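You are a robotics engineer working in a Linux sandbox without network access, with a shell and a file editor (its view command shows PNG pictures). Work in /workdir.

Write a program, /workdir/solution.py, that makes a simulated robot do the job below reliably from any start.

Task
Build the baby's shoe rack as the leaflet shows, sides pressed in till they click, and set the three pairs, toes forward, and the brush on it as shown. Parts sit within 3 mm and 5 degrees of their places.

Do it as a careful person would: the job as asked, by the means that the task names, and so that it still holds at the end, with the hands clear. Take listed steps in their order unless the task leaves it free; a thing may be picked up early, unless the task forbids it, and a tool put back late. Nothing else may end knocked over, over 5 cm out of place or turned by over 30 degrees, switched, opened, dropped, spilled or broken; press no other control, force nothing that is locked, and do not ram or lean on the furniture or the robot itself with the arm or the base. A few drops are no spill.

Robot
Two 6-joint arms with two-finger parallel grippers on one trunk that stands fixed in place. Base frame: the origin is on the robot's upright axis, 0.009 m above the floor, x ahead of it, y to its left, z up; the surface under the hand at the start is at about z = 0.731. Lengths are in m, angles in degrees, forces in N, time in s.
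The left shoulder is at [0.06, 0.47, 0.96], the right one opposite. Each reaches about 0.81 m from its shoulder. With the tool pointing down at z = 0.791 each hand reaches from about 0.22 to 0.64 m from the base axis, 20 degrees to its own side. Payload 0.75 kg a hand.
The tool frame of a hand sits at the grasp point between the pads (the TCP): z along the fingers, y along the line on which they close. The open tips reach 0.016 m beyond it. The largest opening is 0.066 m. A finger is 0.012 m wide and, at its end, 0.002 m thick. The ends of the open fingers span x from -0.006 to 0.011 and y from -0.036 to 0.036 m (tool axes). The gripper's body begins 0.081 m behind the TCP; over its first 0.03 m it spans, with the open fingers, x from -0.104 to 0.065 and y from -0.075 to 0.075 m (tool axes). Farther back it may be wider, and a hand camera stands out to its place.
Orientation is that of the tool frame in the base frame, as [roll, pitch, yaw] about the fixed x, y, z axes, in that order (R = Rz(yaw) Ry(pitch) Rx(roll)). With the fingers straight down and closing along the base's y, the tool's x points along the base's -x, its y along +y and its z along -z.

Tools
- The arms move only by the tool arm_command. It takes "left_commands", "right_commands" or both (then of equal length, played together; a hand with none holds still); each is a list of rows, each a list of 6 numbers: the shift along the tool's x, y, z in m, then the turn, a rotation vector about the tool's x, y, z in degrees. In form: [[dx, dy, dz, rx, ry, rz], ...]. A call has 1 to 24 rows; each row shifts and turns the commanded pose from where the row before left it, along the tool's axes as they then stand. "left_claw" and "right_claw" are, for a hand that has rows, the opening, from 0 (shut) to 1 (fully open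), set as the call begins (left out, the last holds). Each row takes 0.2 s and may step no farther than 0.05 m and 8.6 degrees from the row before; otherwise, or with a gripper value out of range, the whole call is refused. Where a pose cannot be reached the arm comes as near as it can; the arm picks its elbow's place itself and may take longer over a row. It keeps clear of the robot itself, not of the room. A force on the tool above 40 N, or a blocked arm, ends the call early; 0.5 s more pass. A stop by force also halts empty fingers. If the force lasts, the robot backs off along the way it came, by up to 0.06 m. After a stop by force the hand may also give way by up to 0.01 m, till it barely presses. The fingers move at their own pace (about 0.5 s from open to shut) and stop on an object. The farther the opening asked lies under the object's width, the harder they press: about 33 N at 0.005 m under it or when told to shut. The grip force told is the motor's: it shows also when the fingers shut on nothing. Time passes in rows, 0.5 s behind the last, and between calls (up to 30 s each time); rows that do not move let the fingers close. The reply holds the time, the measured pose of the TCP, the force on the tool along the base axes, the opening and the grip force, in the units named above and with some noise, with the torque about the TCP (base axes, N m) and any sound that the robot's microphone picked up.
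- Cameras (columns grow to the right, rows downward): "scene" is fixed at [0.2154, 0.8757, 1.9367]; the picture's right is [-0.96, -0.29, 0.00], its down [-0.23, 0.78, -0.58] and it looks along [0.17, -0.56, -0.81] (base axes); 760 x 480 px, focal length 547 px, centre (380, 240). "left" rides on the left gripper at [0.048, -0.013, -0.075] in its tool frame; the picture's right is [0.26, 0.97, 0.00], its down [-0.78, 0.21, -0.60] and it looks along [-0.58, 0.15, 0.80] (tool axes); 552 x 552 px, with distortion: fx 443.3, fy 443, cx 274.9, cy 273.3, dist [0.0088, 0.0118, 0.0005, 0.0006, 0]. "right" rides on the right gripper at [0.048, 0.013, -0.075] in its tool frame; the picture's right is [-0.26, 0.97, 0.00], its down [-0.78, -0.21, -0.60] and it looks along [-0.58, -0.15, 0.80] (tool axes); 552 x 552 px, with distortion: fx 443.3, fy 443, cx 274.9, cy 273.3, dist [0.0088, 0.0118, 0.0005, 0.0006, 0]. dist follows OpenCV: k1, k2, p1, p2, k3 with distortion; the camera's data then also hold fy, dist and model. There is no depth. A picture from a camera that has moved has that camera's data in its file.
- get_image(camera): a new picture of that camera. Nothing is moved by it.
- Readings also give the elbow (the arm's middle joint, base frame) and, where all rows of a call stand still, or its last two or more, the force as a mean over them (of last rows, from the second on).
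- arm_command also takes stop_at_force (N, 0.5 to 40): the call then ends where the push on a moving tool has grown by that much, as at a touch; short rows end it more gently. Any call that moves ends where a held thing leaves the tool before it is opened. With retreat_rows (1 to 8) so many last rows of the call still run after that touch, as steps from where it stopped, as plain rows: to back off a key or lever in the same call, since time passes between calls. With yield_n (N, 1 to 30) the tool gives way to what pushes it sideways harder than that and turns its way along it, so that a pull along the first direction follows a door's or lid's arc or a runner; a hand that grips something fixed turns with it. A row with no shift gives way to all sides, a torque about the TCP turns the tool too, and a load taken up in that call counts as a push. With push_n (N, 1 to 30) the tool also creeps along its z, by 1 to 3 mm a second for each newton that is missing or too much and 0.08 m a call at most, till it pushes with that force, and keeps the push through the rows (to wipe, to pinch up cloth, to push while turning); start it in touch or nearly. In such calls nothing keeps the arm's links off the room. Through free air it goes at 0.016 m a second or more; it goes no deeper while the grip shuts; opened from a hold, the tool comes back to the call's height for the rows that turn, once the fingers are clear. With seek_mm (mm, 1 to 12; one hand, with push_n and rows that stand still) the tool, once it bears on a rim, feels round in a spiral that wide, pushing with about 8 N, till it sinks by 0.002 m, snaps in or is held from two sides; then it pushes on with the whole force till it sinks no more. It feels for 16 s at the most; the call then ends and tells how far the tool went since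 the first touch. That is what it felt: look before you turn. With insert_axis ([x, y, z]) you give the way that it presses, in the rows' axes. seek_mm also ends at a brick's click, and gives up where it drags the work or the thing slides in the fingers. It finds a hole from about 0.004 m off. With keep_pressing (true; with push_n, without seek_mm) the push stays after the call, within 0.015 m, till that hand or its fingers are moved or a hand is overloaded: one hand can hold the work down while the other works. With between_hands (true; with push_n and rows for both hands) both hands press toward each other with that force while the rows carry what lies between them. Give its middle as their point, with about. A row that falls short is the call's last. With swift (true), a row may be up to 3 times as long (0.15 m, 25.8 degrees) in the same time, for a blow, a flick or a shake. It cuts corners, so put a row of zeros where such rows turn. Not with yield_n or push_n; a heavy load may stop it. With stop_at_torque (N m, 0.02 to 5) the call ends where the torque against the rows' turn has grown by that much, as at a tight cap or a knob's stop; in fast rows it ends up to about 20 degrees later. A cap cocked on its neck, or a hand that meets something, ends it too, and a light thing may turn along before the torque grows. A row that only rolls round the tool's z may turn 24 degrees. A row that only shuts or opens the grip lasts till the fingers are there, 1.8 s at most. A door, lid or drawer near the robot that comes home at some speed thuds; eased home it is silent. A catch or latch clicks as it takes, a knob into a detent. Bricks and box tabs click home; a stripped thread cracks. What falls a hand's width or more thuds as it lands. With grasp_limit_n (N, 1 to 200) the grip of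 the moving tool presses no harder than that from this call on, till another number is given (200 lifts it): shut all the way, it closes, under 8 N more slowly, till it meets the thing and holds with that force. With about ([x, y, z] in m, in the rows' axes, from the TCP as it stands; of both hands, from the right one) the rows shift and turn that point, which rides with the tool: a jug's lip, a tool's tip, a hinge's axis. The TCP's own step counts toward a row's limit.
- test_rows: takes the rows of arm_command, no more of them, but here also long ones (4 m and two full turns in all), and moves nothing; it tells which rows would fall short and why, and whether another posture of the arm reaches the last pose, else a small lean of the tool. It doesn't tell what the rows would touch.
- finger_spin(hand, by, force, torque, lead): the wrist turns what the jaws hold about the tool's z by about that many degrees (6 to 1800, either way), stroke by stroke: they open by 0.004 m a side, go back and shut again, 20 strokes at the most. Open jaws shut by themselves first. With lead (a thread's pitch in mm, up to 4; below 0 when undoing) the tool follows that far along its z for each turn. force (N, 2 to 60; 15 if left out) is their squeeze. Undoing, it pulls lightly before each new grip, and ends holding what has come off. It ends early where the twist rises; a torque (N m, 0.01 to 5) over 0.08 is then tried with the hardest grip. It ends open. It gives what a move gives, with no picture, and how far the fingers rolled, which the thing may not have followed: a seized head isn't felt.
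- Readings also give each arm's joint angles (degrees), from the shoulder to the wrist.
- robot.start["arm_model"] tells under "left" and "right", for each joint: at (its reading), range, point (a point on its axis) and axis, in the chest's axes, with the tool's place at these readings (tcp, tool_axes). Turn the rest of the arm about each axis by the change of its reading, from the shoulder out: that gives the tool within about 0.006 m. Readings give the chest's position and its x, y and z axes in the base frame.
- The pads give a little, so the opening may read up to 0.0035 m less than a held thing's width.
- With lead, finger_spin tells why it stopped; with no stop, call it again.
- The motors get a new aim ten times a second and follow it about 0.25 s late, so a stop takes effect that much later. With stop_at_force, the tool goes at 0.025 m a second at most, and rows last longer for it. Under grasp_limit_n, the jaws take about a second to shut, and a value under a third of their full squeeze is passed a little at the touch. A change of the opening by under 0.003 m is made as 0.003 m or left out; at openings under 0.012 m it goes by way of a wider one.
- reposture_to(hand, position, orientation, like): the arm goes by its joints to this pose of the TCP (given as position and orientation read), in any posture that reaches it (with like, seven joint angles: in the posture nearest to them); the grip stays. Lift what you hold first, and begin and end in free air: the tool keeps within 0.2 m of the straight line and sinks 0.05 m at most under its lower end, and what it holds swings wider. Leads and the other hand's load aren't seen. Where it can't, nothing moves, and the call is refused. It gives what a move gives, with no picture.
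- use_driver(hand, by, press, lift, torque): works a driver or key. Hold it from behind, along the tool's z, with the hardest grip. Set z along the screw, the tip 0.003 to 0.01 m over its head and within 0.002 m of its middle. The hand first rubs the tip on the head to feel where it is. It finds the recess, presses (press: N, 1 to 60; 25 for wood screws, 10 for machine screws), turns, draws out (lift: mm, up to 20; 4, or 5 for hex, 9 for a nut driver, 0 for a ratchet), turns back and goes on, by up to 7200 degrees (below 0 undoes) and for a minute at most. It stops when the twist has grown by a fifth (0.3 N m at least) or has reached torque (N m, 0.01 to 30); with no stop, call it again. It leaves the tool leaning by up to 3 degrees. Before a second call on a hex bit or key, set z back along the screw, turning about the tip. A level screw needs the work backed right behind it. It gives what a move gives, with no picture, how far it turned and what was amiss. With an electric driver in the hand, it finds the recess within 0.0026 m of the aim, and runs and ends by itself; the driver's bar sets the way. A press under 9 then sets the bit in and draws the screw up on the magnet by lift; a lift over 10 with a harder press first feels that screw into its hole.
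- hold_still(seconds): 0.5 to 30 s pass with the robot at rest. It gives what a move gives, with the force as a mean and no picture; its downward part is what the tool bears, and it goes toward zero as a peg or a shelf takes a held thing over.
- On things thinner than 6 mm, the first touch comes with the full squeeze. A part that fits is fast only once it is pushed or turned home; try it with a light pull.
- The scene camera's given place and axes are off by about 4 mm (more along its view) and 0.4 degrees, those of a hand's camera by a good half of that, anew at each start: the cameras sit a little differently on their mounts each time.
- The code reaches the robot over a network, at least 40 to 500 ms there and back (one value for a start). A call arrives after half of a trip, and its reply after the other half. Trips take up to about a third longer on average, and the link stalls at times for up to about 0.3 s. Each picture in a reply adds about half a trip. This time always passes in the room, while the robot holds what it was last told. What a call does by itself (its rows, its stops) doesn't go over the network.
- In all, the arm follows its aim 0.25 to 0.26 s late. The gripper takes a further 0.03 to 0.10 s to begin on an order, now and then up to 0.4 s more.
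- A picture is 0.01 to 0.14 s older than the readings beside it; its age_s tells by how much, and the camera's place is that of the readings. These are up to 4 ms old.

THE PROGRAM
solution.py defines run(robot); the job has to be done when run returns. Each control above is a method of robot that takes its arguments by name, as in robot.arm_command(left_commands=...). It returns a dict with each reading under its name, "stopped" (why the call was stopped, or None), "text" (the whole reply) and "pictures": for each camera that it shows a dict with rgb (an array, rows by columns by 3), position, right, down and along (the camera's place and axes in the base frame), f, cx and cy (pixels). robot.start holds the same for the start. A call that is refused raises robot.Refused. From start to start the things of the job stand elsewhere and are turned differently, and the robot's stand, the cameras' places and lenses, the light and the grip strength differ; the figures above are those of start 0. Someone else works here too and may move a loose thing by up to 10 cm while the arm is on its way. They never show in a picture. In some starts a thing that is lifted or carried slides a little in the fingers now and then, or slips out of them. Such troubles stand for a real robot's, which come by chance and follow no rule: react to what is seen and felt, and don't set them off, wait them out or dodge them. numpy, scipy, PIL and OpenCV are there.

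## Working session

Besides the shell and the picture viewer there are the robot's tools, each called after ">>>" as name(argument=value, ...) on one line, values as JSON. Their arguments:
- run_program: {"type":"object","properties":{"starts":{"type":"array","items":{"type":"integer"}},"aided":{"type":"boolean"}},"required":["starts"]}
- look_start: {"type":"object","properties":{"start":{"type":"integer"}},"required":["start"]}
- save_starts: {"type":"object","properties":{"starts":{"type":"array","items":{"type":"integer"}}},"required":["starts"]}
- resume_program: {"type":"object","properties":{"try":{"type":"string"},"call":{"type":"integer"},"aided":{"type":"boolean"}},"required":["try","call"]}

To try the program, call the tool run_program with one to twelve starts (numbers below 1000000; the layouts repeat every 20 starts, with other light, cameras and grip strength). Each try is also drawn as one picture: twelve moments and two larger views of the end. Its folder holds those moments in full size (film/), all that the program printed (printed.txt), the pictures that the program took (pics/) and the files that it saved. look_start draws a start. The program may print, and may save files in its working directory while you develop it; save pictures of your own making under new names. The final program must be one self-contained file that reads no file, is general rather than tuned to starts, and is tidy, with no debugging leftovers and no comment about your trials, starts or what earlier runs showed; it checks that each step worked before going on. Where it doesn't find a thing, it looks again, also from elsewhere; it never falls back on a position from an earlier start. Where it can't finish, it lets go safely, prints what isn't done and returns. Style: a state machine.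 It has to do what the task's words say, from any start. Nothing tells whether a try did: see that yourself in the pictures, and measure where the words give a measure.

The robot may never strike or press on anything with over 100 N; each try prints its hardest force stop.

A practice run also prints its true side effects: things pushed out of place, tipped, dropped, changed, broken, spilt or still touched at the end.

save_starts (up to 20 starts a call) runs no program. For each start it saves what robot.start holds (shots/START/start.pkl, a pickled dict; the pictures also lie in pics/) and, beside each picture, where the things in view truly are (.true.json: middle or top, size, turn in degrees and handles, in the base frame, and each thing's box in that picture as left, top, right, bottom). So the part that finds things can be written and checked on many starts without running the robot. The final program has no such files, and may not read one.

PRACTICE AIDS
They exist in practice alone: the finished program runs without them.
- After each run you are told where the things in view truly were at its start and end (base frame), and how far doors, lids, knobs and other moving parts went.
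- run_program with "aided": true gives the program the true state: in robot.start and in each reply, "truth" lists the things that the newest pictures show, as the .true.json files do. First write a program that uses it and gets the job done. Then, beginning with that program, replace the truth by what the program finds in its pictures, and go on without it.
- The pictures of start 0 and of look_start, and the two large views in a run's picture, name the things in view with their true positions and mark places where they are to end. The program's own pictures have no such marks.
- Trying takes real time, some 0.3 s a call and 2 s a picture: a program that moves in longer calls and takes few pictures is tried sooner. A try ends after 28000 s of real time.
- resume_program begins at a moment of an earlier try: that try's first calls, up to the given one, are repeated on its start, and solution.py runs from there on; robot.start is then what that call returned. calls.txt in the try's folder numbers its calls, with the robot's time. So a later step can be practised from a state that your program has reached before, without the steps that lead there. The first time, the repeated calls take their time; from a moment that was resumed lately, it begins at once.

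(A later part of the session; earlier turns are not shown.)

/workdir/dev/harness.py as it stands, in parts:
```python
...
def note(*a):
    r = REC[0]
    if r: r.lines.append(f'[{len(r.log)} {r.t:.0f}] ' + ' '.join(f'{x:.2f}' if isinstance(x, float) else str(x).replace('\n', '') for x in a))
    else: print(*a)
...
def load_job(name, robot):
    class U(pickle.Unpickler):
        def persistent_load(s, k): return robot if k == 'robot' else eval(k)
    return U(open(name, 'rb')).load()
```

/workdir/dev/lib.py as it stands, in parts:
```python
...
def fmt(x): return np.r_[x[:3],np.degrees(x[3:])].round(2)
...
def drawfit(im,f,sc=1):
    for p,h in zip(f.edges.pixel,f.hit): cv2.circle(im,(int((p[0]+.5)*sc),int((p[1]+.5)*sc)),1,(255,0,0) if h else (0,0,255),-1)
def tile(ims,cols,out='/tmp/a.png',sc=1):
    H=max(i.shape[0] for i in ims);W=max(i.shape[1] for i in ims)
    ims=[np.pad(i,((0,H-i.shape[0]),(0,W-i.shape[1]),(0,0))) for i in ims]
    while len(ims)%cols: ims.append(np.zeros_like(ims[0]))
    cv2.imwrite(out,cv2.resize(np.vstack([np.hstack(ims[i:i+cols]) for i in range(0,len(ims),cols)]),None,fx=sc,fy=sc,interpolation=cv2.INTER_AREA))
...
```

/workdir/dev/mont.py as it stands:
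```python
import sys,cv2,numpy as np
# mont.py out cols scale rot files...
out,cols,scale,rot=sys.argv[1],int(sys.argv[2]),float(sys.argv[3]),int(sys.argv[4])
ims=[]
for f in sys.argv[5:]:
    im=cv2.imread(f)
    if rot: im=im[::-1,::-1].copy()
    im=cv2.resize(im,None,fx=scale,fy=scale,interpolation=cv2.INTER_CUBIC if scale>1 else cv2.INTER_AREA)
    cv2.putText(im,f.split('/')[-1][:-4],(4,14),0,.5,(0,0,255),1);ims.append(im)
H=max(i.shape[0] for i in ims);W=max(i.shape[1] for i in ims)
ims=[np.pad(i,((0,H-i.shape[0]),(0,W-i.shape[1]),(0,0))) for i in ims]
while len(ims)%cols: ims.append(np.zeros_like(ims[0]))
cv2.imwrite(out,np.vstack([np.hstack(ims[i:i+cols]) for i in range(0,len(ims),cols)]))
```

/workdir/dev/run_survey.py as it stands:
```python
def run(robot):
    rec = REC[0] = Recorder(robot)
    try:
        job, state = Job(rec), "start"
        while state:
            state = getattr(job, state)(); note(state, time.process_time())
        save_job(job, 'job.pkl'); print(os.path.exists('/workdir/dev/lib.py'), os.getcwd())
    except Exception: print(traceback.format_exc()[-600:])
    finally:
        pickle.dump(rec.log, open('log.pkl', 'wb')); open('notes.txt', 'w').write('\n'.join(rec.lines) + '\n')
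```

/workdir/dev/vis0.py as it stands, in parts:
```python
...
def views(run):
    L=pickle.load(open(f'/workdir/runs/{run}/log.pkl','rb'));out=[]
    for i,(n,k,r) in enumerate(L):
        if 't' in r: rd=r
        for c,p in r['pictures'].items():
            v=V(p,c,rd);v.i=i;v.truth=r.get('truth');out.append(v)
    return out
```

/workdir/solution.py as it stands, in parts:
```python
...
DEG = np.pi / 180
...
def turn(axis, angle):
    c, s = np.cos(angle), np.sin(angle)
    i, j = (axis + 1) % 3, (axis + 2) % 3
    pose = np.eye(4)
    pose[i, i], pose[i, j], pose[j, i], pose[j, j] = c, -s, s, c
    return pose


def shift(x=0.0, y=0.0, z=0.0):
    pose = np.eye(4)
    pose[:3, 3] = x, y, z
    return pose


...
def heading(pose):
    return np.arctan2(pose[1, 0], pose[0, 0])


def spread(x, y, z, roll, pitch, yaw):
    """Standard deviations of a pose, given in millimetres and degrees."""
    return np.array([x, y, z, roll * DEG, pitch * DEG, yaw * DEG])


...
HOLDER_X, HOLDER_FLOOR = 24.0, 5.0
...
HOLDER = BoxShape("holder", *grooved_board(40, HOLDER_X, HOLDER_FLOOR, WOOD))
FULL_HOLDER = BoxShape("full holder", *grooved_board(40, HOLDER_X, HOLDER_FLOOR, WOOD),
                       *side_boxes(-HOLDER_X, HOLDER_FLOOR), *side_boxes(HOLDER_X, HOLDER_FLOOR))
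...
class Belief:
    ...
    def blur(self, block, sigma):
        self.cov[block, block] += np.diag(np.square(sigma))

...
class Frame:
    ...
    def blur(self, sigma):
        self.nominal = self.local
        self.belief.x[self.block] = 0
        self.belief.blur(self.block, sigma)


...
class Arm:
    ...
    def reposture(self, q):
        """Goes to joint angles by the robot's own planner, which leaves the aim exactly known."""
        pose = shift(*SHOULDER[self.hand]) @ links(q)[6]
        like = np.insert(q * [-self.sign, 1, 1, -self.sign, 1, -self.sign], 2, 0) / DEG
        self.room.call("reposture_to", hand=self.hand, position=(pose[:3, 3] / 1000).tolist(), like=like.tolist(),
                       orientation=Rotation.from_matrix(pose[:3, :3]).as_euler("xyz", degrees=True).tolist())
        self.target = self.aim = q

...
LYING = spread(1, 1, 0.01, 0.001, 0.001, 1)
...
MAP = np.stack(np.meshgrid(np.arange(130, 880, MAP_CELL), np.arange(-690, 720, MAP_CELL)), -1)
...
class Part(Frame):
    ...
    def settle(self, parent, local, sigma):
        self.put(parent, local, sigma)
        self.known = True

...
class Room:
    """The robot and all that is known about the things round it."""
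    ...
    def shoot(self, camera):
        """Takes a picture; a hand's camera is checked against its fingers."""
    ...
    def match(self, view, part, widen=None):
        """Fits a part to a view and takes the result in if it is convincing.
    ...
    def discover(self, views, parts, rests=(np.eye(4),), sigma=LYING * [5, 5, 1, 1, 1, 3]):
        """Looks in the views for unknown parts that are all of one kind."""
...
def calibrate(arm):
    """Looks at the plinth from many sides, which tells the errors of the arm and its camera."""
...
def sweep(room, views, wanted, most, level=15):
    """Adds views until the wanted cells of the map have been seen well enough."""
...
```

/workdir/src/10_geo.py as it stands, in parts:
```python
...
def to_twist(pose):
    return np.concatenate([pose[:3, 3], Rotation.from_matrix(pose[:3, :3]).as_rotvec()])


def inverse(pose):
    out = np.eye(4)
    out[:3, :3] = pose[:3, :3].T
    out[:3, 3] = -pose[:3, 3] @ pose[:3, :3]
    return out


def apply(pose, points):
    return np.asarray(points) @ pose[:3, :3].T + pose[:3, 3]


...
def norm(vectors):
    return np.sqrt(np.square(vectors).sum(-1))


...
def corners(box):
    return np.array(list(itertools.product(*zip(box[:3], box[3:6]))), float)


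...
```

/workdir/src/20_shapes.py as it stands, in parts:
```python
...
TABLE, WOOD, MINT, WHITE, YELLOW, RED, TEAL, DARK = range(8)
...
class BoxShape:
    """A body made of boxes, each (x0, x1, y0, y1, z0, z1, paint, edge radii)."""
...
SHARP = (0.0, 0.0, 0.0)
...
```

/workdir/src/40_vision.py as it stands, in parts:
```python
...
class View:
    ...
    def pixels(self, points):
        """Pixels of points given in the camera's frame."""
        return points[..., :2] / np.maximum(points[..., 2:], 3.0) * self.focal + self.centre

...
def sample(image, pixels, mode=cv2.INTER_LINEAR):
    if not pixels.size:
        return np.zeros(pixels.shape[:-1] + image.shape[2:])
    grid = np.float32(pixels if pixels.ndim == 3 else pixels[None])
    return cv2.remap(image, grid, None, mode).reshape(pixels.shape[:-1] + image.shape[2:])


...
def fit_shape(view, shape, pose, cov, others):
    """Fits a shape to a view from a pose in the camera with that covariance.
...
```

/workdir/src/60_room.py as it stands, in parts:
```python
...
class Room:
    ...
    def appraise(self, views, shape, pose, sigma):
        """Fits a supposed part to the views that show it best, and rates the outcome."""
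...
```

View /workdir/pics/lay.png

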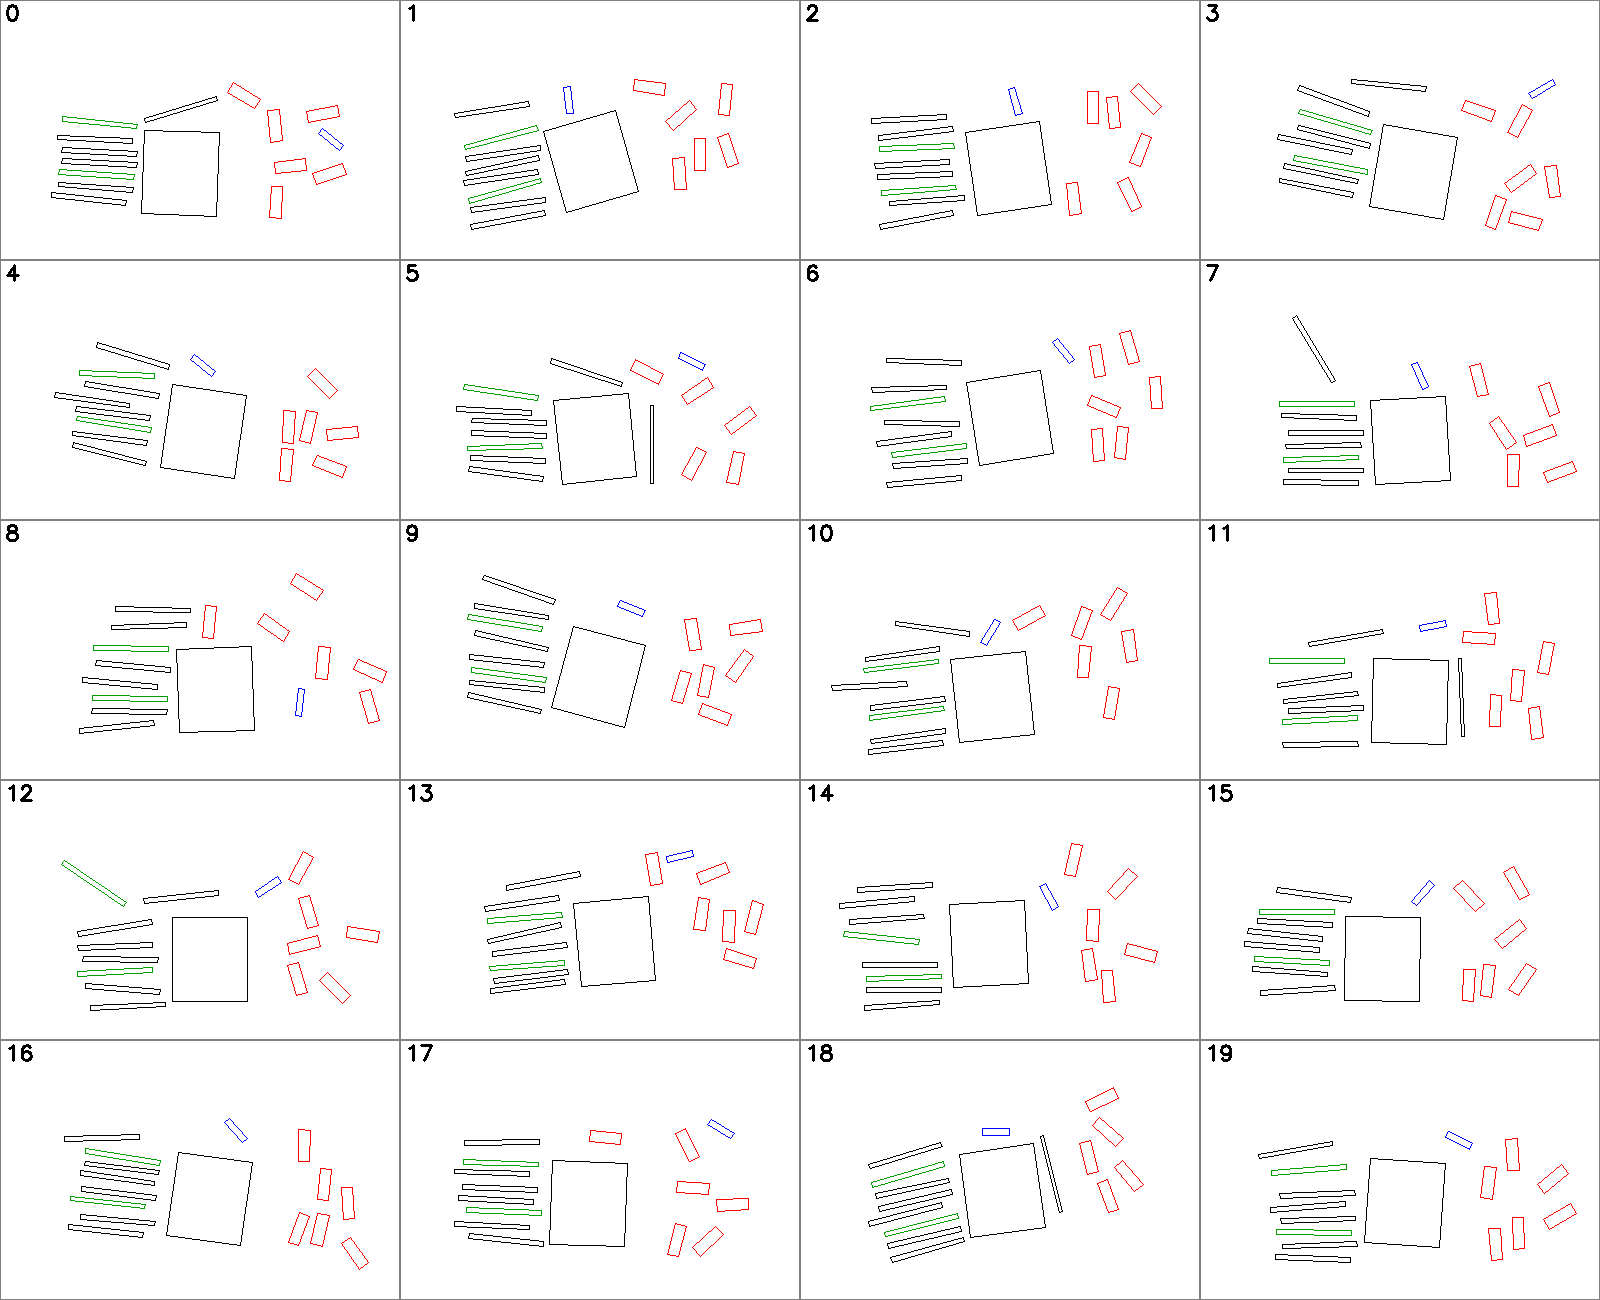

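```bash
cd /workdir && cat dev/d1.py dev/d2.py dev/k1.py; ls pics | head -80
```

```text
from lib import *
import json
class Fake:
    def __init__(s,st): s.start=st
    def get_image(s,camera): return s.start
ims=[]
for n in range(20):
    st=pickle.load(open(f'/workdir/shots/{n}/start.pkl','rb'));tr=json.load(open(f'/workdir/shots/{n}/pics/000_scene.true.json'))['things']
    R=Room(Fake(st));v=R.shoot(R.scene);R.discover([v],[R.plinth],sigma=LYING*[8,8,1,1,1,3]);P=R.plinth.pose
    fl=[R.appraise([v],PLINTH,P@turn(2,a),LYING*3).quality for a in(0,np.pi)]
    P0=shift(*np.array(tr[0]['centre'][:2])*1e3)
    f=max((R.appraise([v],LEAFLET,P0@shift(x,y)@turn(2,-90*DEG)@turn(0,-32*DEG),spread(30,30,5,3,.1,6)) for y in(-120,-40,40,120) for x in (300,360)),key=lambda f:f.quality)
    print(n,R.plinth.known,(P-P0)[:2,3].round(),round(heading(P)/DEG-tr[0]['yaw']),np.array(fl),'leaf %.2f %.2f'%(f.share,f.quality),f.pose[:3,3].round(),(f.pose-P0)[:2,3].round(),Rotation.from_matrix(f.pose[:3,:3]).as_euler('xyz',degrees=True).round())
from lib import *
import lib
run='006_start2'
VS,tr=pickle.load(open(f'v_{run}.pkl','rb'));L=pickle.load(open(f'/workdir/runs/{run}/log.pkl','rb'))
R=Room(Record(start=L[0][2]));vs=[]
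for i,h,p,pose,clear in VS[:26]+VS[53:79]:
    v=View(p,Record(frame=Record(pose=pose),palette=Palette()));v.clear=clear;vs.append(v)
t=time.time()
for k,g in itertools.groupby([p for p in R.parts if p.shape not in(SIDE,LEAFLET)],lambda p:(p.shape.name,p.shape.paint)):
    R.discover(vs[8:16]+vs[34:44],list(g))
    if k[0]=='holder':
        for p,x in zip(R.parts[3:5],(-24,24)):
            f=max((R.appraise(vs[34:],SIDE,R.holder.pose@shift(x,0,5)@turn(2,a),spread(1,1,1,.3,2,.5)) for a in(0,np.pi)),key=lambda f:f.quality);print(f.share,f.quality,fmt(to_twist(inverse(R.holder.pose)@f.pose)));p.settle(None,f.pose,f.sigma)
print(time.time()-t)
for p in R.parts:
    if p.known:
        c=apply(p.pose,corners(p.shape.bounds).mean(0));b=min(tr,key=lambda t:norm(np.array(t['centre'][:2])*1e3-c[:2]));print(p.shape.name,c[:2]-np.array(b['centre'][:2])*1e3,round(heading(p.pose)/DEG-b['yaw'],1),end='; ')
pickle.dump([(p.shape.name,p.pose) for p in R.parts if p.known],open('p2.pkl','wb'))
from lib import *
run=sys.argv[1]
L=pickle.load(open(f'/workdir/runs/{run}/log.pkl','rb'));tr=L[0][2]['truth'];z0=tr[0]['foot_top_z'][0]*1000
B=Belief()
class Tool(Frame):
    def __init__(s,h):
        s.belief=B;s.base=Frame(B,None,shift(*SHOULDER[h]-[0,0,z0]),spread(4,4,4,.5,.5,.5));s.off=B.add(np.array([2,1.5,1.5,4,3,3])*DEG);s.sl=B.add(SL)
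    @property
    def pose(s): return s.base.pose@links(s.q+B.x[s.off]+B.x[s.sl])[6]
    def jacobian(s):
        F=links(s.q+B.x[s.off]+B.x[s.sl]);J=adjoint(inverse(F[6]))@s.base.jacobian();j=joint_jacobian(F);R=F[6,:3,:3]
        J[:,s.off]=J[:,s.sl]=np.vstack([R.T@j[:3],R.T@j[3:]]);return J
SL=np.array([.03,.03,.03,.06,.06,.06])*DEG
parts=[]
for t in tr:
    sh={'rack plinth':PLINTH,'rack slat':SLAT,'heel rail':RAIL,'small shoe brush':BRUSH}.get(t['name'])
    if sh: f=Frame(B,None,shift(t['centre'][0]*1e3,t['centre'][1]*1e3)@turn(2,t['yaw']*DEG),spread(.4,.4,.01,.001,.001,.4));f.shape=sh;parts.append(f)
M0={'left':from_twist(np.r_[47.45,-12.58,-73.75,np.radians([-31.19,-24.0,72.47])]),'right':from_twist(np.r_[46.07,11.92,-74.95,np.radians([-25.7,-33.4,100.82])])}
tools={h:Tool(h) for h in HANDS};cams={h:Record(frame=Frame(B,tools[h],M0[h],spread(2.5,2.5,3,.3,.3,.3)),palette=Palette()) for h in HANDS}
fing={h:Frame(B,tools[h],np.eye(4),spread(.15,.15,.2,.3,.3,.3)) for h in HANDS};VS=[]
out=[];ims=[];t0=time.time()
for i,(n,k,r) in enumerate(L):
    if 't' in r: rd=r
    for h,p in r['pictures'].items():
        if h=='scene' or i==0: continue
        tl=tools[h];tl.q=solve_joints(shift(*-SHOULDER[h])@campose(p)@inverse(M0[h]));cam=cams[h];v=View(p,cam);gap=rd[h+'_finger_gap']*1e3
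        qr=np.radians(np.array(rd[h+'_joint angles'])[[0,1,3,4,5,6]])
        if qr[4]<0.1: continue
        B.fade(tl.sl,SL)
        im=v.rgb[:,:,::-1].astype('u1').copy()
        T,J=fing[h].relative(cam.frame);f=fit_shape(v,FingerShape(gap),T,J@B.cov@J.T,[]);s=f'{i} {h} F{f.share:.2f} '
        if f.share>.5 and gap>60: B.fuse(J,f.information,f.pull)
        drawfit(im,f)
        for P in finger_points(FINGER_HULL,gap): v.cover(v.clear,apply(inverse(cam.frame.local),P),4)
        Hs=np.zeros((6,6));obs=[]
        for a,pt in enumerate(parts if i<400 else []):
            T,J=pt.relative(cam.frame);C=inverse(cam.frame.pose)
            if a and pt.doubt(cam.frame)[:2].max()>6: continue
            f=fit_shape(v,pt.shape,T,J@B.cov@J.T,[(o.shape,C@o.pose) for o in parts if o is not pt])
            if f is None: continue
            s+=f'{pt.shape.name[0]}{f.share:.2f}/{f.count:.0f}/{f.surprise:.1f} ';drawfit(im,f)
            if f.share>.6 and (f.count>60 or pt.doubt(cam.frame)[:2].max()<6): B.fuse(J,f.information,f.pull);obs.append((a,T,f.information,f.pull))
        if len(out)%20==0: print(s)
        v.pose=cam.frame.pose;VS.append((i,h,p,v.pose,v.clear))
        ims.append(im);out.append((i,h,tl.q,obs,B.x[tl.sl].copy()))
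print(time.time()-t0,len(out))
for h in HANDS: print(h,np.degrees(B.x[tools[h].off]),fmt(B.x[tools[h].base.block]),fmt(B.x[cams[h].frame.block]),np.degrees(np.std([o[4] for o in out if o[1]==h],0)))
pickle.dump((out,[p.pose for p in parts],{h:(B.x[tools[h].off],tools[h].base.pose,cams[h].frame.local) for h in HANDS},z0),open(f'k_{run}.pkl','wb'))
tile([ims[j] for j in(0,1,3,5,55,59)],3)

pickle.dump((VS,tr),open(f'v_{run}.pkl','wb'))
above.png
lay.png
lay2.png
m.png
m2.png
sheet0.png
sheet1.png
sheet2.png
sheet3.png
sheet4.png
```

```bash
cd /workdir && cat > src/90_job.py <<'EOF'


# --------------------------------------------------------------------- job

class Job:
    def __init__(self, robot):
        self.room = Room(robot)

    def start(self):
        room = self.room
        for arm in room.arms:
            arm.reposture(arm.rest)
        self.views = [room.shoot(room.scene)]
        room.discover(self.views, [room.plinth], sigma=LYING * [8, 8, 1, 1, 1, 3])
        pose = room.plinth.pose
        note("plinth", room.plinth.known, pose[:3, 3], heading(pose) / DEG)
        room.plinth.settle(None, shift(*pose[:2, 3]) @ turn(2, heading(pose)), np.zeros(6))
        room.base.blur(spread(15, 15, 0, 0, 0, 2))
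        room.match(self.views[0], room.plinth)
        for arm in room.arms:
            self.views += calibrate(arm)[2:]
        return "survey"

    def survey(self):
        room = self.room
        wanted = (MAP[..., 0] > 190) & (MAP[..., 0] < 760) & (np.abs(MAP[..., 1] - 20) < 560)
        sweep(room, self.views, wanted, 14)
        room.holder.shape = FULL_HOLDER
        room.discover(self.views, [room.holder])
        room.holder.shape = HOLDER
        if room.holder.known:
            for side, x in zip(room.parts[3:5], (-HOLDER_X, HOLDER_X)):
                side.settle(room.holder, shift(x, 0, HOLDER_FLOOR), spread(0.4, 0.6, 0.5, 0.05, 1, 0.1))
        for _, group in itertools.groupby(room.parts[5:], lambda part: (part.shape.name, part.shape.paint)):
            room.discover(self.views, list(group))
        note("missing", [i for i, p in enumerate(room.parts) if not p.known])
        return "end"

    def end(self):
        return None


def run(robot):
    job, state = Job(robot), "start"
    while state:
        state = getattr(job, state)()
EOF
cat src/*.py dev/harness.py dev/run_survey.py > solution.py
```

```text
(no output)
```

>>> run_program(starts=[0,7,12,14])

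```text
start 0: the program ran to its end; ended at 165 s after 62 calls; force stops 0; side effects: none; picture: runs/009_start0/film.png
truly, at the start (base frame, m): rack plinth middle [0.389, 0.115, 0.739], turned -92.0 degrees; rack slat middle [0.304, 0.421, 0.739], turned -96.0 degrees; rack slat middle [0.343, 0.398, 0.739], turned -94.0 degrees; rack slat middle [0.424, 0.385, 0.739], turned -93.0 degrees; heel rail middle [0.385, 0.395, 0.747], turned -94.0 degrees; rack slat middle [0.461, 0.385, 0.739], turned -93.0 degrees; rack slat middle [0.502, 0.401, 0.739], turned -93.0 degrees; rack slat middle [0.602, 0.113, 0.739], turned 107.0 degrees; heel rail middle [0.558, 0.384, 0.747], turned -96.0 degrees; pram shoe middle [0.587, -0.361, 0.745], turned 11.0 degrees; pram shoe middle [0.647, -0.098, 0.745], turned -31.0 degrees; pram shoe middle [0.293, -0.204, 0.745], turned 88.0 degrees; pram shoe middle [0.386, -0.382, 0.745], turned -161.0 degrees; pram shoe middle [0.413, -0.251, 0.745], turned -174.0 degrees; pram shoe middle [0.547, -0.2, 0.745], turned 96.0 degrees; small shoe brush middle [0.501, -0.386, 0.744], turned 141.0 degrees
truly, at the end (base frame, m): rack plinth middle [0.389, 0.115, 0.739], turned -92.0 degrees; rack slat middle [0.304, 0.421, 0.739], turned -96.0 degrees; rack slat middle [0.343, 0.398, 0.739], turned -94.0 degrees; rack slat middle [0.424, 0.385, 0.739], turned -93.0 degrees; heel rail middle [0.385, 0.395, 0.747], turned -94.0 degrees; rack slat middle [0.461, 0.385, 0.739], turned -93.0 degrees; rack slat middle [0.502, 0.401, 0.739], turned -93.0 degrees; rack slat middle [0.602, 0.113, 0.739], turned 107.0 degrees; heel rail middle [0.558, 0.384, 0.747], turned -96.0 degrees; pram shoe middle [0.587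, -0.361, 0.745], turned 11.0 degrees; pram shoe middle [0.647, -0.098, 0.745], turned -31.0 degrees; pram shoe middle [0.293, -0.204, 0.745], turned 88.0 degrees; pram shoe middle [0.386, -0.382, 0.745], turned -161.0 degrees; pram shoe middle [0.413, -0.251, 0.745], turned -174.0 degrees; pram shoe middle [0.547, -0.2, 0.745], turned 96.0 degrees; small shoe brush middle [0.501, -0.386, 0.744], turned 141.0 degrees
True /workdir/runs/009_start0

start 7: the program ran to its end; ended at 127 s after 59 calls; force stops 0; side effects: none; picture: runs/009_start7/film.png
truly, at the start (base frame, m): rack plinth middle [0.364, 0.015, 0.757], turned -87.0 degrees; rack slat middle [0.225, 0.313, 0.757], turned -91.0 degrees; rack slat middle [0.265, 0.296, 0.757], turned -90.0 degrees; rack slat middle [0.347, 0.305, 0.757], turned -89.0 degrees; heel rail middle [0.304, 0.314, 0.765], turned -88.0 degrees; rack slat middle [0.391, 0.297, 0.757], turned -90.0 degrees; rack slat middle [0.444, 0.32, 0.757], turned -92.0 degrees; rack slat middle [0.669, 0.336, 0.757], turned -149.0 degrees; heel rail middle [0.486, 0.327, 0.765], turned -90.0 degrees; pram shoe middle [0.501, -0.447, 0.763], turned 110.0 degrees; pram shoe middle [0.39, -0.293, 0.763], turned 124.0 degrees; pram shoe middle [0.265, -0.328, 0.763], turned 89.0 degrees; pram shoe middle [0.26, -0.483, 0.763], turned 20.0 degrees; pram shoe middle [0.566, -0.213, 0.763], turned -76.0 degrees; pram shoe middle [0.381, -0.416, 0.763], turned -160.0 degrees; small shoe brush middle [0.581, -0.017, 0.762], turned 114.0 degrees
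truly, at the end (base frame, m): rack plinth middle [0.364, 0.015, 0.757], turned -87.0 degrees; rack slat middle [0.225, 0.313, 0.757], turned -91.0 degrees; rack slat middle [0.265, 0.296, 0.757], turned -90.0 degrees; rack slat middle [0.347, 0.305, 0.757], turned -89.0 degrees; heel rail middle [0.304, 0.314, 0.765], turned -88.0 degrees; rack slat middle [0.391, 0.297, 0.757], turned -90.0 degrees; rack slat middle [0.444, 0.32, 0.757], turned -92.0 degrees; rack slat middle [0.669, 0.336, 0.757], turned -149.0 degrees; heel rail middle [0.486, 0.327, 0.765], turned -90.0 degrees; pram shoe middle [0.501, -0.447, 0.763], turned 110.0 degrees; pram shoe middle [0.39, -0.293, 0.763], turned 124.0 degrees; pram shoe middle [0.265, -0.328, 0.763], turned 89.0 degrees; pram shoe middle [0.26, -0.483, 0.763], turned 20.0 degrees; pram shoe middle [0.566, -0.213, 0.763], turned -76.0 degrees; pram shoe middle [0.381, -0.416, 0.763], turned -160.0 degrees; small shoe brush middle [0.581, -0.017, 0.762], turned 114.0 degrees
True /workdir/runs/009_start7

start 12: the program ran to its end; ended at 192 s after 65 calls; force stops 0; side effects: none; picture: runs/009_start12/film.png
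truly, at the start (base frame, m): rack plinth middle [0.367, 0.017, 0.746], turned -90.0 degrees; rack slat middle [0.212, 0.291, 0.746], turned -87.0 degrees; rack slat middle [0.27, 0.308, 0.746], turned -95.0 degrees; rack slat middle [0.368, 0.315, 0.746], turned -91.0 degrees; heel rail middle [0.326, 0.333, 0.754], turned -87.0 degrees; rack slat middle [0.412, 0.332, 0.746], turned -88.0 degrees; rack slat middle [0.474, 0.333, 0.746], turned -81.0 degrees; rack slat middle [0.576, 0.113, 0.746], turned 96.0 degrees; heel rail middle [0.623, 0.403, 0.754], turned 56.0 degrees; pram shoe middle [0.527, -0.311, 0.751], turned 106.0 degrees; pram shoe middle [0.673, -0.286, 0.751], turned 61.0 degrees; pram shoe middle [0.303, -0.275, 0.751], turned 106.0 degrees; pram shoe middle [0.273, -0.4, 0.751], turned 135.0 degrees; pram shoe middle [0.451, -0.492, 0.751], turned -9.0 degrees; pram shoe middle [0.416, -0.296, 0.751], turned 14.0 degrees; small shoe brush middle [0.61, -0.178, 0.751], turned -147.0 degrees
truly, at the end (base frame, m): rack plinth middle [0.367, 0.017, 0.746], turned -90.0 degrees; rack slat middle [0.212, 0.291, 0.746], turned -87.0 degrees; rack slat middle [0.27, 0.308, 0.746], turned -95.0 degrees; rack slat middle [0.368, 0.315, 0.746], turned -91.0 degrees; heel rail middle [0.326, 0.333, 0.754], turned -87.0 degrees; rack slat middle [0.412, 0.332, 0.746], turned -88.0 degrees; rack slat middle [0.474, 0.333, 0.746], turned -81.0 degrees; rack slat middle [0.576, 0.113, 0.746], turned 96.0 degrees; heel rail middle [0.623, 0.403, 0.754], turned 56.0 degrees; pram shoe middle [0.527, -0.311, 0.751], turned 106.0 degrees; pram shoe middle [0.673, -0.286, 0.751], turned 61.0 degrees; pram shoe middle [0.303, -0.275, 0.751], turned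 106.0 degrees; pram shoe middle [0.273, -0.4, 0.751], turned 135.0 degrees; pram shoe middle [0.451, -0.492, 0.751], turned -9.0 degrees; pram shoe middle [0.416, -0.296, 0.751], turned 14.0 degrees; small shoe brush middle [0.61, -0.178, 0.751], turned -147.0 degrees
True /workdir/runs/009_start12

start 14: the program ran to its end; ended at 150 s after 56 calls; force stops 0; side effects: none; picture: runs/009_start14/film.png
truly, at the start (base frame, m): rack plinth middle [0.42, 0.086, 0.74], turned 93.0 degrees; rack slat middle [0.216, 0.377, 0.74], turned -86.0 degrees; rack slat middle [0.267, 0.371, 0.74], turned -90.0 degrees; rack slat middle [0.349, 0.383, 0.74], turned -90.0 degrees; heel rail middle [0.307, 0.369, 0.748], turned -88.0 degrees; rack slat middle [0.558, 0.46, 0.74], turned -85.0 degrees; rack slat middle [0.609, 0.4, 0.74], turned -86.0 degrees; rack slat middle [0.503, 0.428, 0.74], turned -86.0 degrees; heel rail middle [0.439, 0.445, 0.748], turned -96.0 degrees; pram shoe middle [0.7, -0.195, 0.746], turned -103.0 degrees; pram shoe middle [0.483, -0.26, 0.746], turned -92.0 degrees; pram shoe middle [0.349, -0.247, 0.746], turned 99.0 degrees; pram shoe middle [0.279, -0.311, 0.746], turned 94.0 degrees; pram shoe middle [0.619, -0.358, 0.746], turned 47.0 degrees; pram shoe middle [0.39, -0.42, 0.746], turned -14.0 degrees; small shoe brush middle [0.578, -0.114, 0.745], turned -62.0 degrees
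truly, at the end (base frame, m): rack plinth middle [0.42, 0.086, 0.74], turned 93.0 degrees; rack slat middle [0.216, 0.377, 0.74], turned -86.0 degrees; rack slat middle [0.267, 0.371, 0.74], turned -90.0 degrees; rack slat middle [0.349, 0.383, 0.74], turned -90.0 degrees; heel rail middle [0.307, 0.369, 0.748], turned -88.0 degrees; rack slat middle [0.558, 0.46, 0.74], turned -85.0 degrees; rack slat middle [0.609, 0.4, 0.74], turned -86.0 degrees; rack slat middle [0.503, 0.428, 0.74], turned -86.0 degrees; heel rail middle [0.439, 0.445, 0.748], turned -96.0 degrees; pram shoe middle [0.7, -0.195, 0.746], turned -103.0 degrees; pram shoe middle [0.483, -0.26, 0.746], turned -92.0 degrees; pram shoe middle [0.349, -0.247, 0.746], turned 99.0 degrees; pram shoe middle [0.279, -0.311, 0.746], turned 94.0 degrees; pram shoe middle [0.619, -0.358, 0.746], turned 47.0 degrees; pram shoe middle [0.39, -0.42, 0.746], turned -14.0 degrees; small shoe brush middle [0.578, -0.114, 0.745], turned -62.0 degrees
True /workdir/runs/009_start14
```

```bash
cd /workdir; for s in 0 7 12 14; do grep -v "joints allow" runs/009_start$s/notes.txt | sed 's/  view//' | tr '\n' ' ' | cut -c1-1500; echo; done; ls -la runs/009_start0/job.pkl; python3 dev/mont.py /tmp/a.png 6 0.45 0 runs/009_start0/v*.jpg
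```

```text
[3 4] plinth True [389.13 123.22  -0.03] -92.73 [5 9]  l  pl0:1.00/109/2.8 [7 13]  l  pl0:0.99/156/2.1 [10 23]  l  pl0:0.96/102/3.0 [12 28]  l  pl0:0.95/133/2.6 [14 33]  l  pl0:0.98/110/2.3 [17 42]  l  pl0:0.97/112/1.4 [19 47]  l  pl0:0.99/142/1.9 [21 52]  r  pl0:0.97/144/1.4 [24 60]  r  pl0:0.96/140/1.1 [27 70]  r  pl0:1.00/128/1.5 [29 74]  r  pl0:0.98/111/0.6 [33 86]  r  pl0:0.97/114/1.3 [36 95]  r  pl0:0.93/108/0.4 [38 100]  r  pl0:1.00/116/0.6 [38 100] survey 2.70 [41 111]  r  [45 124]  l  [48 132]  r  [51 140]  r  [54 148]  l  pl0:0.98/20/0.7 [56 152]  r  [58 156]  r  [60 160]  r  pl0:0.96/62/0.4 [62 164]  l  [62 164] missing [2] [62 164] end 9.50 [62 164] None 9.50 

[3 5] plinth True [366.18  21.4    0.01] -86.88 [5 10]  l  pl0:0.98/108/1.2 [7 15]  l  pl0:1.00/102/1.4 [10 23]  l  pl0:0.95/140/1.8 [12 27]  l  pl0:0.99/113/2.5 [15 33]  l  pl0:0.93/147/0.8 [17 38]  l  pl0:0.98/109/0.9 [19 42]  l  pl0:0.96/136/1.2 [21 46]  r  pl0:0.95/150/1.1 [24 52]  r  pl0:0.99/120/1.3 [27 63]  r  pl0:1.00/139/1.3 [29 66]  r  pl0:0.99/104/1.9 [32 74]  r  pl0:0.99/130/0.8 [35 82]  r  pl0:0.98/118/1.0 [37 84]  r  pl0:0.97/110/1.1 [37 84] survey 2.64 [39 87]  l  pl0:1.00/10/0.3 [41 92]  r  pl0!:0.60/12/0.2 [43 96]  l  [46 102]  r  pl0:0.84/8/0.8 [48 105]  r  [50 108]  l  [52 112]  r  [55 119]  l  [57 123]  l  [59 127]  l  pl0:0.99/81/1.5 [59 127] missing [2] [59 127] end 9.54 [59 127] None 9.54 

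[3 5] plinth True [368.03  16.55   0.01] -90.45 [5 11]  l  pl0:0.99/111/1.1 [7 17]  l  pl0:1.00/106/1.3 [11 32]  l  pl0:0.98/116/1.4 [14 40]  l  pl0:0.99/122/1.3 [17 48]  l  pl0:0.92/141/0.5 [19 54]  l  pl0:0.98/125/1.2 [21 60]  l  pl0:0.99/134/1.0 [23 64]  r  pl0:0.98/162/1.3 [26 73]  r  pl0:0.98/164/1.5 [29 85]  r  pl0:0.82/127/1.1 [33 99]  r  pl0:0.98/154/1.8 [36 109]  r  pl0:0.82/106/1.2 [38 112]  r  pl0:0.97/110/0.7 [41 122]  r  pl0:0.92/156/1.0 [41 122] survey 2.77 [43 128]  l  pl0:1.00/9/0.6 [46 140]  r  [48 146]  r  [50 149]  l  [52 154]  l  [54 158]  r  [57 168]  r  pl0:1.00/63/1.6 [59 175]  r  pl0!:0.59/53/0.4 [62 183]  r  [65 192]  l  pl0:1.00/14/0.7 [65 192] missing [2, 5] [65 192] end 9.98 [65 192] None 9.98 

[3 5] plinth True [412.18  41.27  -0.  ] 93.60 [5 10]  l  pl0:0.99/138/2.2 [8 18]  l  pl0:0.98/114/3.0 [10 22]  l  pl0:0.98/131/1.3 [13 31]  l  pl0:0.98/160/4.2 [15 37]  l  pl0:0.99/98/2.1 [18 45]  l  pl0:1.00/124/2.4 [21 54]  l  pl0:0.97/106/2.2 [23 59]  r  pl0:0.97/167/1.3 [26 68]  r  pl0:0.99/165/1.2 [29 78]  r  pl0:0.94/106/1.0 [31 82]  r  pl0:0.98/120/1.2 [33 87]  r  pl0:0.99/132/1.0 [36 95]  r  pl0:1.00/108/0.4 [38 101]  r  pl0:0.98/136/1.0 [38 101] survey 2.69 [40 108]  r  pl0:0.80/33/0.5 [42 113]  l  [45 125]  r  [47 129]  l  [49 133]  l  [51 136]  r  [54 146]  l  [56 150]  r  pl0!:0.37/8/0.2 [56 150] missing [2] [56 150] end 9.43 [56 150] None 9.43 

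-rw-r--r-- 1 agent agent 24930967 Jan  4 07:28 runs/009_start0/job.pkl
```

View /tmp/a.png

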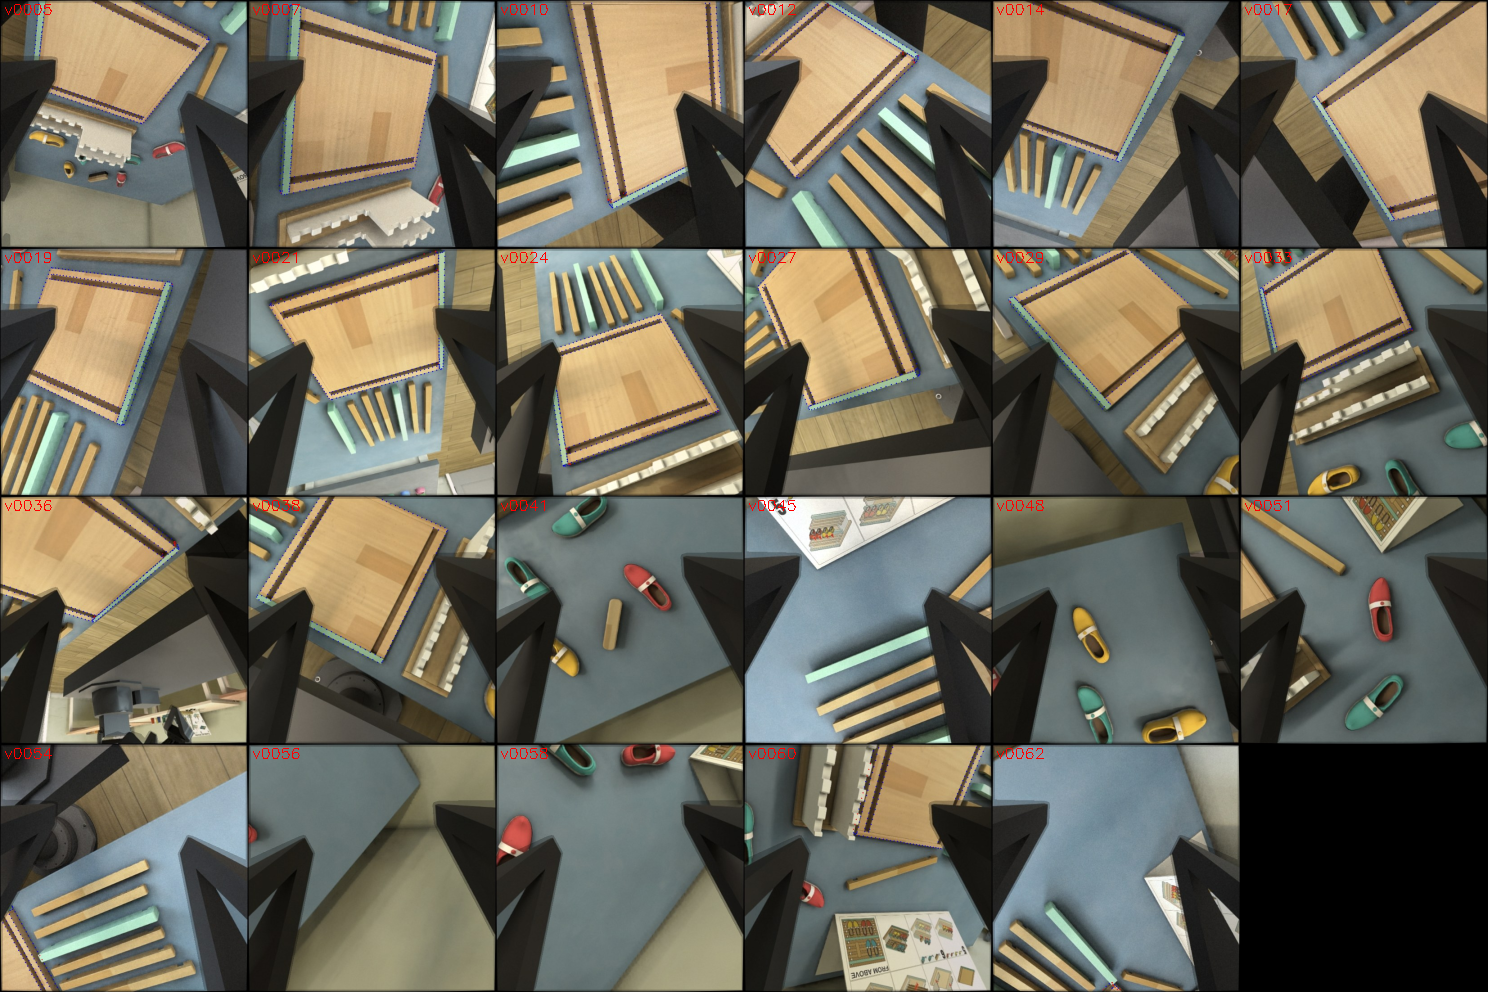

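```bash
cd /workdir && cat >> dev/lib.py <<'EOF'
import json
def truth(n):
    T={}
    for c in ['scene','left','right']:
        for t in json.load(open(f'/workdir/shots/{n%20}/pics/000_{c}.true.json'))['things']: T[(t['name'],tuple(t['centre']))]=t
    return list(T.values())
def mosaic(R,views,z=0,cell=2.5,parts=True):
    P=np.stack(np.broadcast_arrays(np.arange(1050,100,-cell)[:,None],np.arange(800,-750,-cell)[None],float(z)),-1);tot=0;W=1e-12
    for v in views:
        p=apply(inverse(v.pose),P);px=v.pixels(p);w=(sample(v.clear,px,cv2.INTER_NEAREST)*(p[...,2]>50)*(300*v.pose[2,3]/np.square(p).sum(2))**6)[...,None];tot=tot+w*sample(v.rgb,px);W=W+w
    im=np.uint8(tot/W)[:,:,::-1].copy();f=lambda q:np.int32(np.c_[(800-q[:,1])/cell,(1050-q[:,0])/cell])
    for p in R.parts:
        if p.known and parts: cv2.polylines(im,[cv2.convexHull(f(apply(p.pose,corners(p.shape.bounds))))],True,(255,0,255))
    for x in range(200,1001,100):
        for y in range(-700,801,100): cv2.circle(im,tuple(f(apply(R.base.pose,[[x,y,0]]))[0].tolist()),1,(0,255,255) if y else (0,0,255),-1)
    return im
EOF
cat > dev/a1.py <<'EOF'
from lib import *
ims=[]
for run in sys.argv[1:]:
    n=int(run.split('start')[1]);J=load_job(f'/workdir/runs/{run}/job.pkl',None);R=J.room;tr=truth(n);B=inverse(R.base.pose)
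    print(n,'base',fmt(to_twist(R.base.pose)),'table',tr[0]['foot_top_z'][0],'holder',fmt(to_twist(B@R.holder.pose)))
    for p in R.parts[:1]+R.parts[5:]:
        if p.known:
            c=apply(B@p.pose,corners(p.shape.bounds).mean(0));b=min(tr,key=lambda t:norm(np.array(t['centre'][:2])*1e3-c[:2]));print(p.shape.name[:2],'%.1f %.1f %.1f'%(*(c[:2]-np.array(b['centre'][:2])*1e3),(heading(B@p.pose)/DEG-b['yaw']+90)%180-90),end='; ')
    print();ims.append(mosaic(R,J.views))
tile(ims,2)
EOF
cd dev && python3 a1.py 009_start0 009_start7 009_start12 009_start14
```

```text
0 base [  -3.93    6.34 -731.37    0.      0.     -0.04] table 0.731 holder [383.82 -84.49 731.28   0.02  -0.01 -91.32]
pl 4.0 2.1 -0.7; sl 5.7 1.4 0.3; sl 3.7 1.7 0.0; sl 5.4 1.9 -0.6; sl 6.2 2.6 -0.1; sl 5.7 1.9 -0.6; sl 6.0 2.5 0.1; ra 5.7 1.9 -0.4; ra 4.8 0.3 -0.5; sh 3.1 2.8 1.3; sh 2.5 1.6 -0.1; sh 2.0 2.3 -0.5; sh 2.3 0.3 -1.1; sh 2.1 0.9 -0.3; sh 2.6 0.5 0.0; br 2.4 2.1 -0.5; 
7 base [  -0.46    5.7  -748.02    0.      0.      0.25] table 0.749 holder [ 336.62 -178.94  748.06    0.04   -0.02  -87.3 ]
pl 2.7 -0.9 -0.1; sl 3.9 -0.1 -0.6; sl 3.9 -0.5 0.2; sl 3.6 -0.5 0.4; sl 4.5 0.3 -0.6; sl 3.4 -1.4 0.0; sl 3.9 -0.6 0.2; ra 4.2 -0.4 0.1; ra 4.6 -1.1 0.0; sh 1.6 0.5 -0.3; sh 1.4 1.5 -0.7; sh 0.7 -0.7 -1.3; sh 1.9 -1.5 0.4; sh 2.1 -0.9 -0.0; sh 1.6 -1.2 -0.0; br 2.3 -1.5 -0.4; 
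12 base [  -1.93    0.52 -737.76    0.      0.     -0.33] table 0.738 holder [ 399.65 -171.2   737.72    0.03    0.02  -89.77]
pl 2.9 1.2 -0.1; sl 1.2 1.9 0.5; sl 1.3 1.5 -0.1; sl 2.9 2.3 0.4; sl 2.1 2.2 0.1; sl 1.9 2.3 0.5; ra 0.9 1.6 0.5; ra 1.4 2.4 0.7; sh 4.2 2.4 0.7; sh 5.7 1.4 0.7; sh 4.7 1.9 1.0; sh 4.5 2.8 0.4; sh 6.0 2.8 -0.3; sh 3.8 2.4 -0.4; br 2.9 2.4 0.8; 
14 base [  -6.68  -47.47 -732.75    0.      0.      0.69] table 0.732 holder [ 361.02 -117.31  732.82    0.02   -0.    -84.51]
pl -0.1 -2.3 -0.1; sl 0.2 -1.1 -0.5; sl 0.1 -2.1 0.2; sl -0.0 -2.6 -0.1; sl 0.3 -3.1 -0.7; sl 0.3 -2.7 0.2; sl 1.0 -2.7 -0.0; ra 0.4 -2.7 0.1; ra -0.1 -3.3 -0.7; sh -2.5 -2.0 -0.1; sh -1.2 -2.8 1.2; sh -0.6 -4.2 -0.1; sh -1.2 -2.2 -0.4; sh -1.2 -2.1 -0.5; sh -2.5 -2.5 0.2; br -2.2 -2.5 0.2; 
```

View /tmp/a.png

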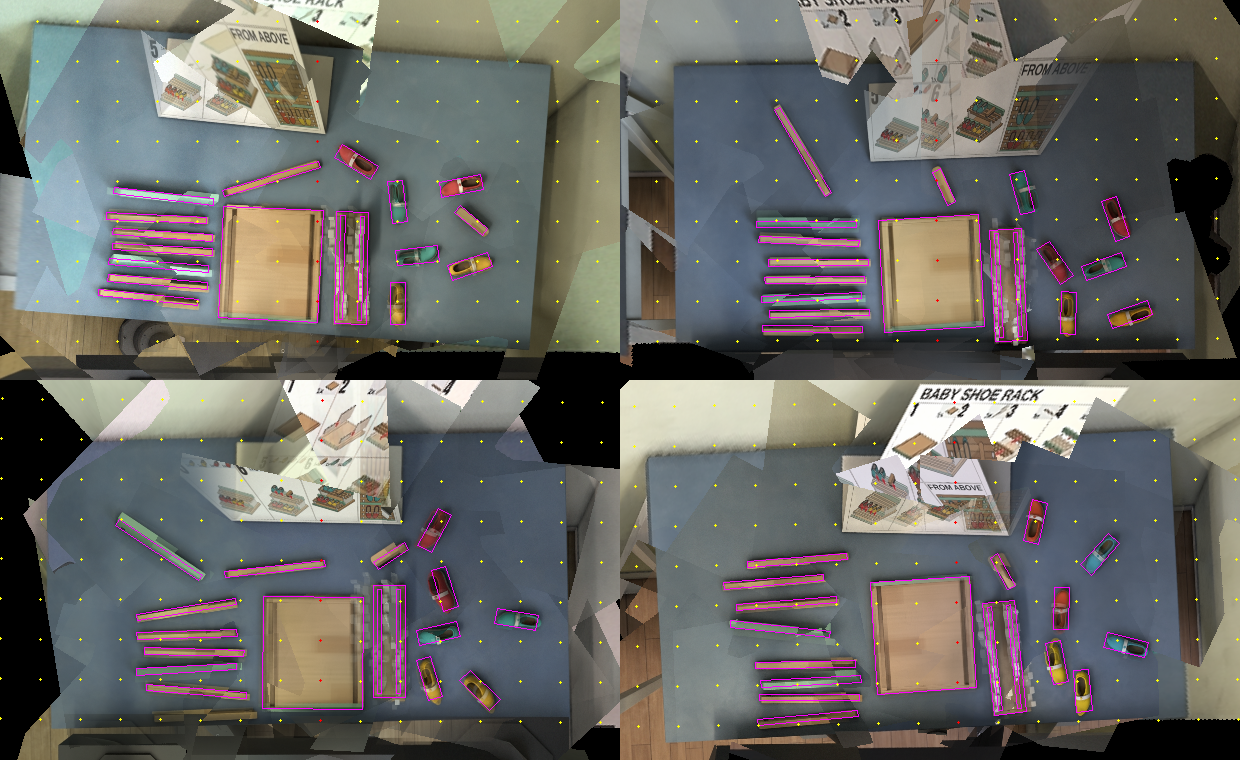

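```bash
cd /workdir/dev && cat > a2.py <<'EOF'
from lib import *
ims=[]
for run in sys.argv[1:]:
    n=int(run.split('start')[1]);J=load_job(f'/workdir/runs/{run}/job.pkl',None);R=J.room;v=J.views[0]
    v.pose=R.scene.frame.pose
    for p in R.parts:
        if p.known:
            f=R.match(v,p)
            if f: print(p.shape.name[:2],'%.2f/%.0f'%(f.share,f.count),end=' ')
    print()
    for W,H in((420,297),):
        L=BoxShape("leaflet", (-W/2, W/2, 0, 2, 0, H, WHITE, SHARP))
        f=max((R.appraise([v],L,R.base.pose@shift(x,y,-R.base.pose[2,3])@turn(2,-90*DEG)@turn(0,-25*DEG),spread(30,30,3,5,.1,5)) for y in(-80,0,80,160,240) for x in (640,700,760)),key=lambda f:f.quality)
        print(n,'leaf %.2f %.2f'%(f.share,f.quality),f.pose[:3,3].round(),Rotation.from_matrix(f.pose[:3,:3]).as_euler('xyz',degrees=True).round(1))
        im=np.uint8(v.rgb[:,:,::-1]*(.7+.3*v.clear[...,None])).copy();drawfit(im,fit_shape(v,L,inverse(v.pose)@f.pose,np.eye(6)*1e-6,[]));ims.append(im[60:,60:560])
tile(ims,2,sc=1.5)
EOF
python3 a2.py 009_start0 009_start7 009_start12 009_start14
```

```text
pl 0.99/130 ho 1.00/21 si 0.92/73 si 0.96/86 sl 0.93/57 sl 0.97/34 sl 0.96/57 sl 0.99/34 sl 1.00/8 sl 1.00/10 ra 0.87/35 ra 0.99/66 sh 0.63/82 sh 0.62/88 sh 0.73/85 sh 0.94/88 sh 0.58/83 sh 0.70/69 br 0.85/58 
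0 leaf 0.78 0.45 [749. 178. -27.] [-26.   -3.1 -96.8]
pl 0.95/148 ho 0.83/33 si 0.97/116 si 0.94/110 sl 0.92/57 sl 0.96/57 sl 0.99/57 sl 0.97/57 sl 0.94/57 sl 0.98/55 ra 0.94/66 ra 1.00/66 sh 0.86/86 sh 0.68/88 sh 0.94/90 sh 0.82/88 sh 0.84/51 br 0.95/56 
7 leaf 0.81 0.60 [665. -29. -12.] [-27.7   1.6 -86.4]
pl 1.00/132 ho 1.00/22 si 0.99/89 si 0.98/106 sl 0.96/35 sl 0.77/44 sl 0.95/57 sl 0.85/42 sl 0.92/44 ra 0.96/39 ra 1.00/65 sh 0.73/82 sh 0.81/91 sh 0.96/73 sh 0.93/88 sh 0.85/88 sh 0.86/73 br 1.00/48 
12 leaf 0.88 0.59 [698.   2.  -2.] [-29.3  -0.6 -91.4]
pl 0.99/107 ho 0.99/21 si 0.96/78 si 0.98/104 sl 0.90/57 sl 0.98/50 sl 0.83/28 sl 0.89/30 sl 0.83/41 sl 0.93/52 ra 0.97/58 ra 0.99/34 sh 0.83/83 sh 0.81/72 sh 0.75/91 sh 0.90/91 sh 0.68/90 sh 0.53/81 br 1.00/45 
14 leaf 0.84 0.55 [675.  21. -14.] [-30.1  -1.2 -91.7]
```

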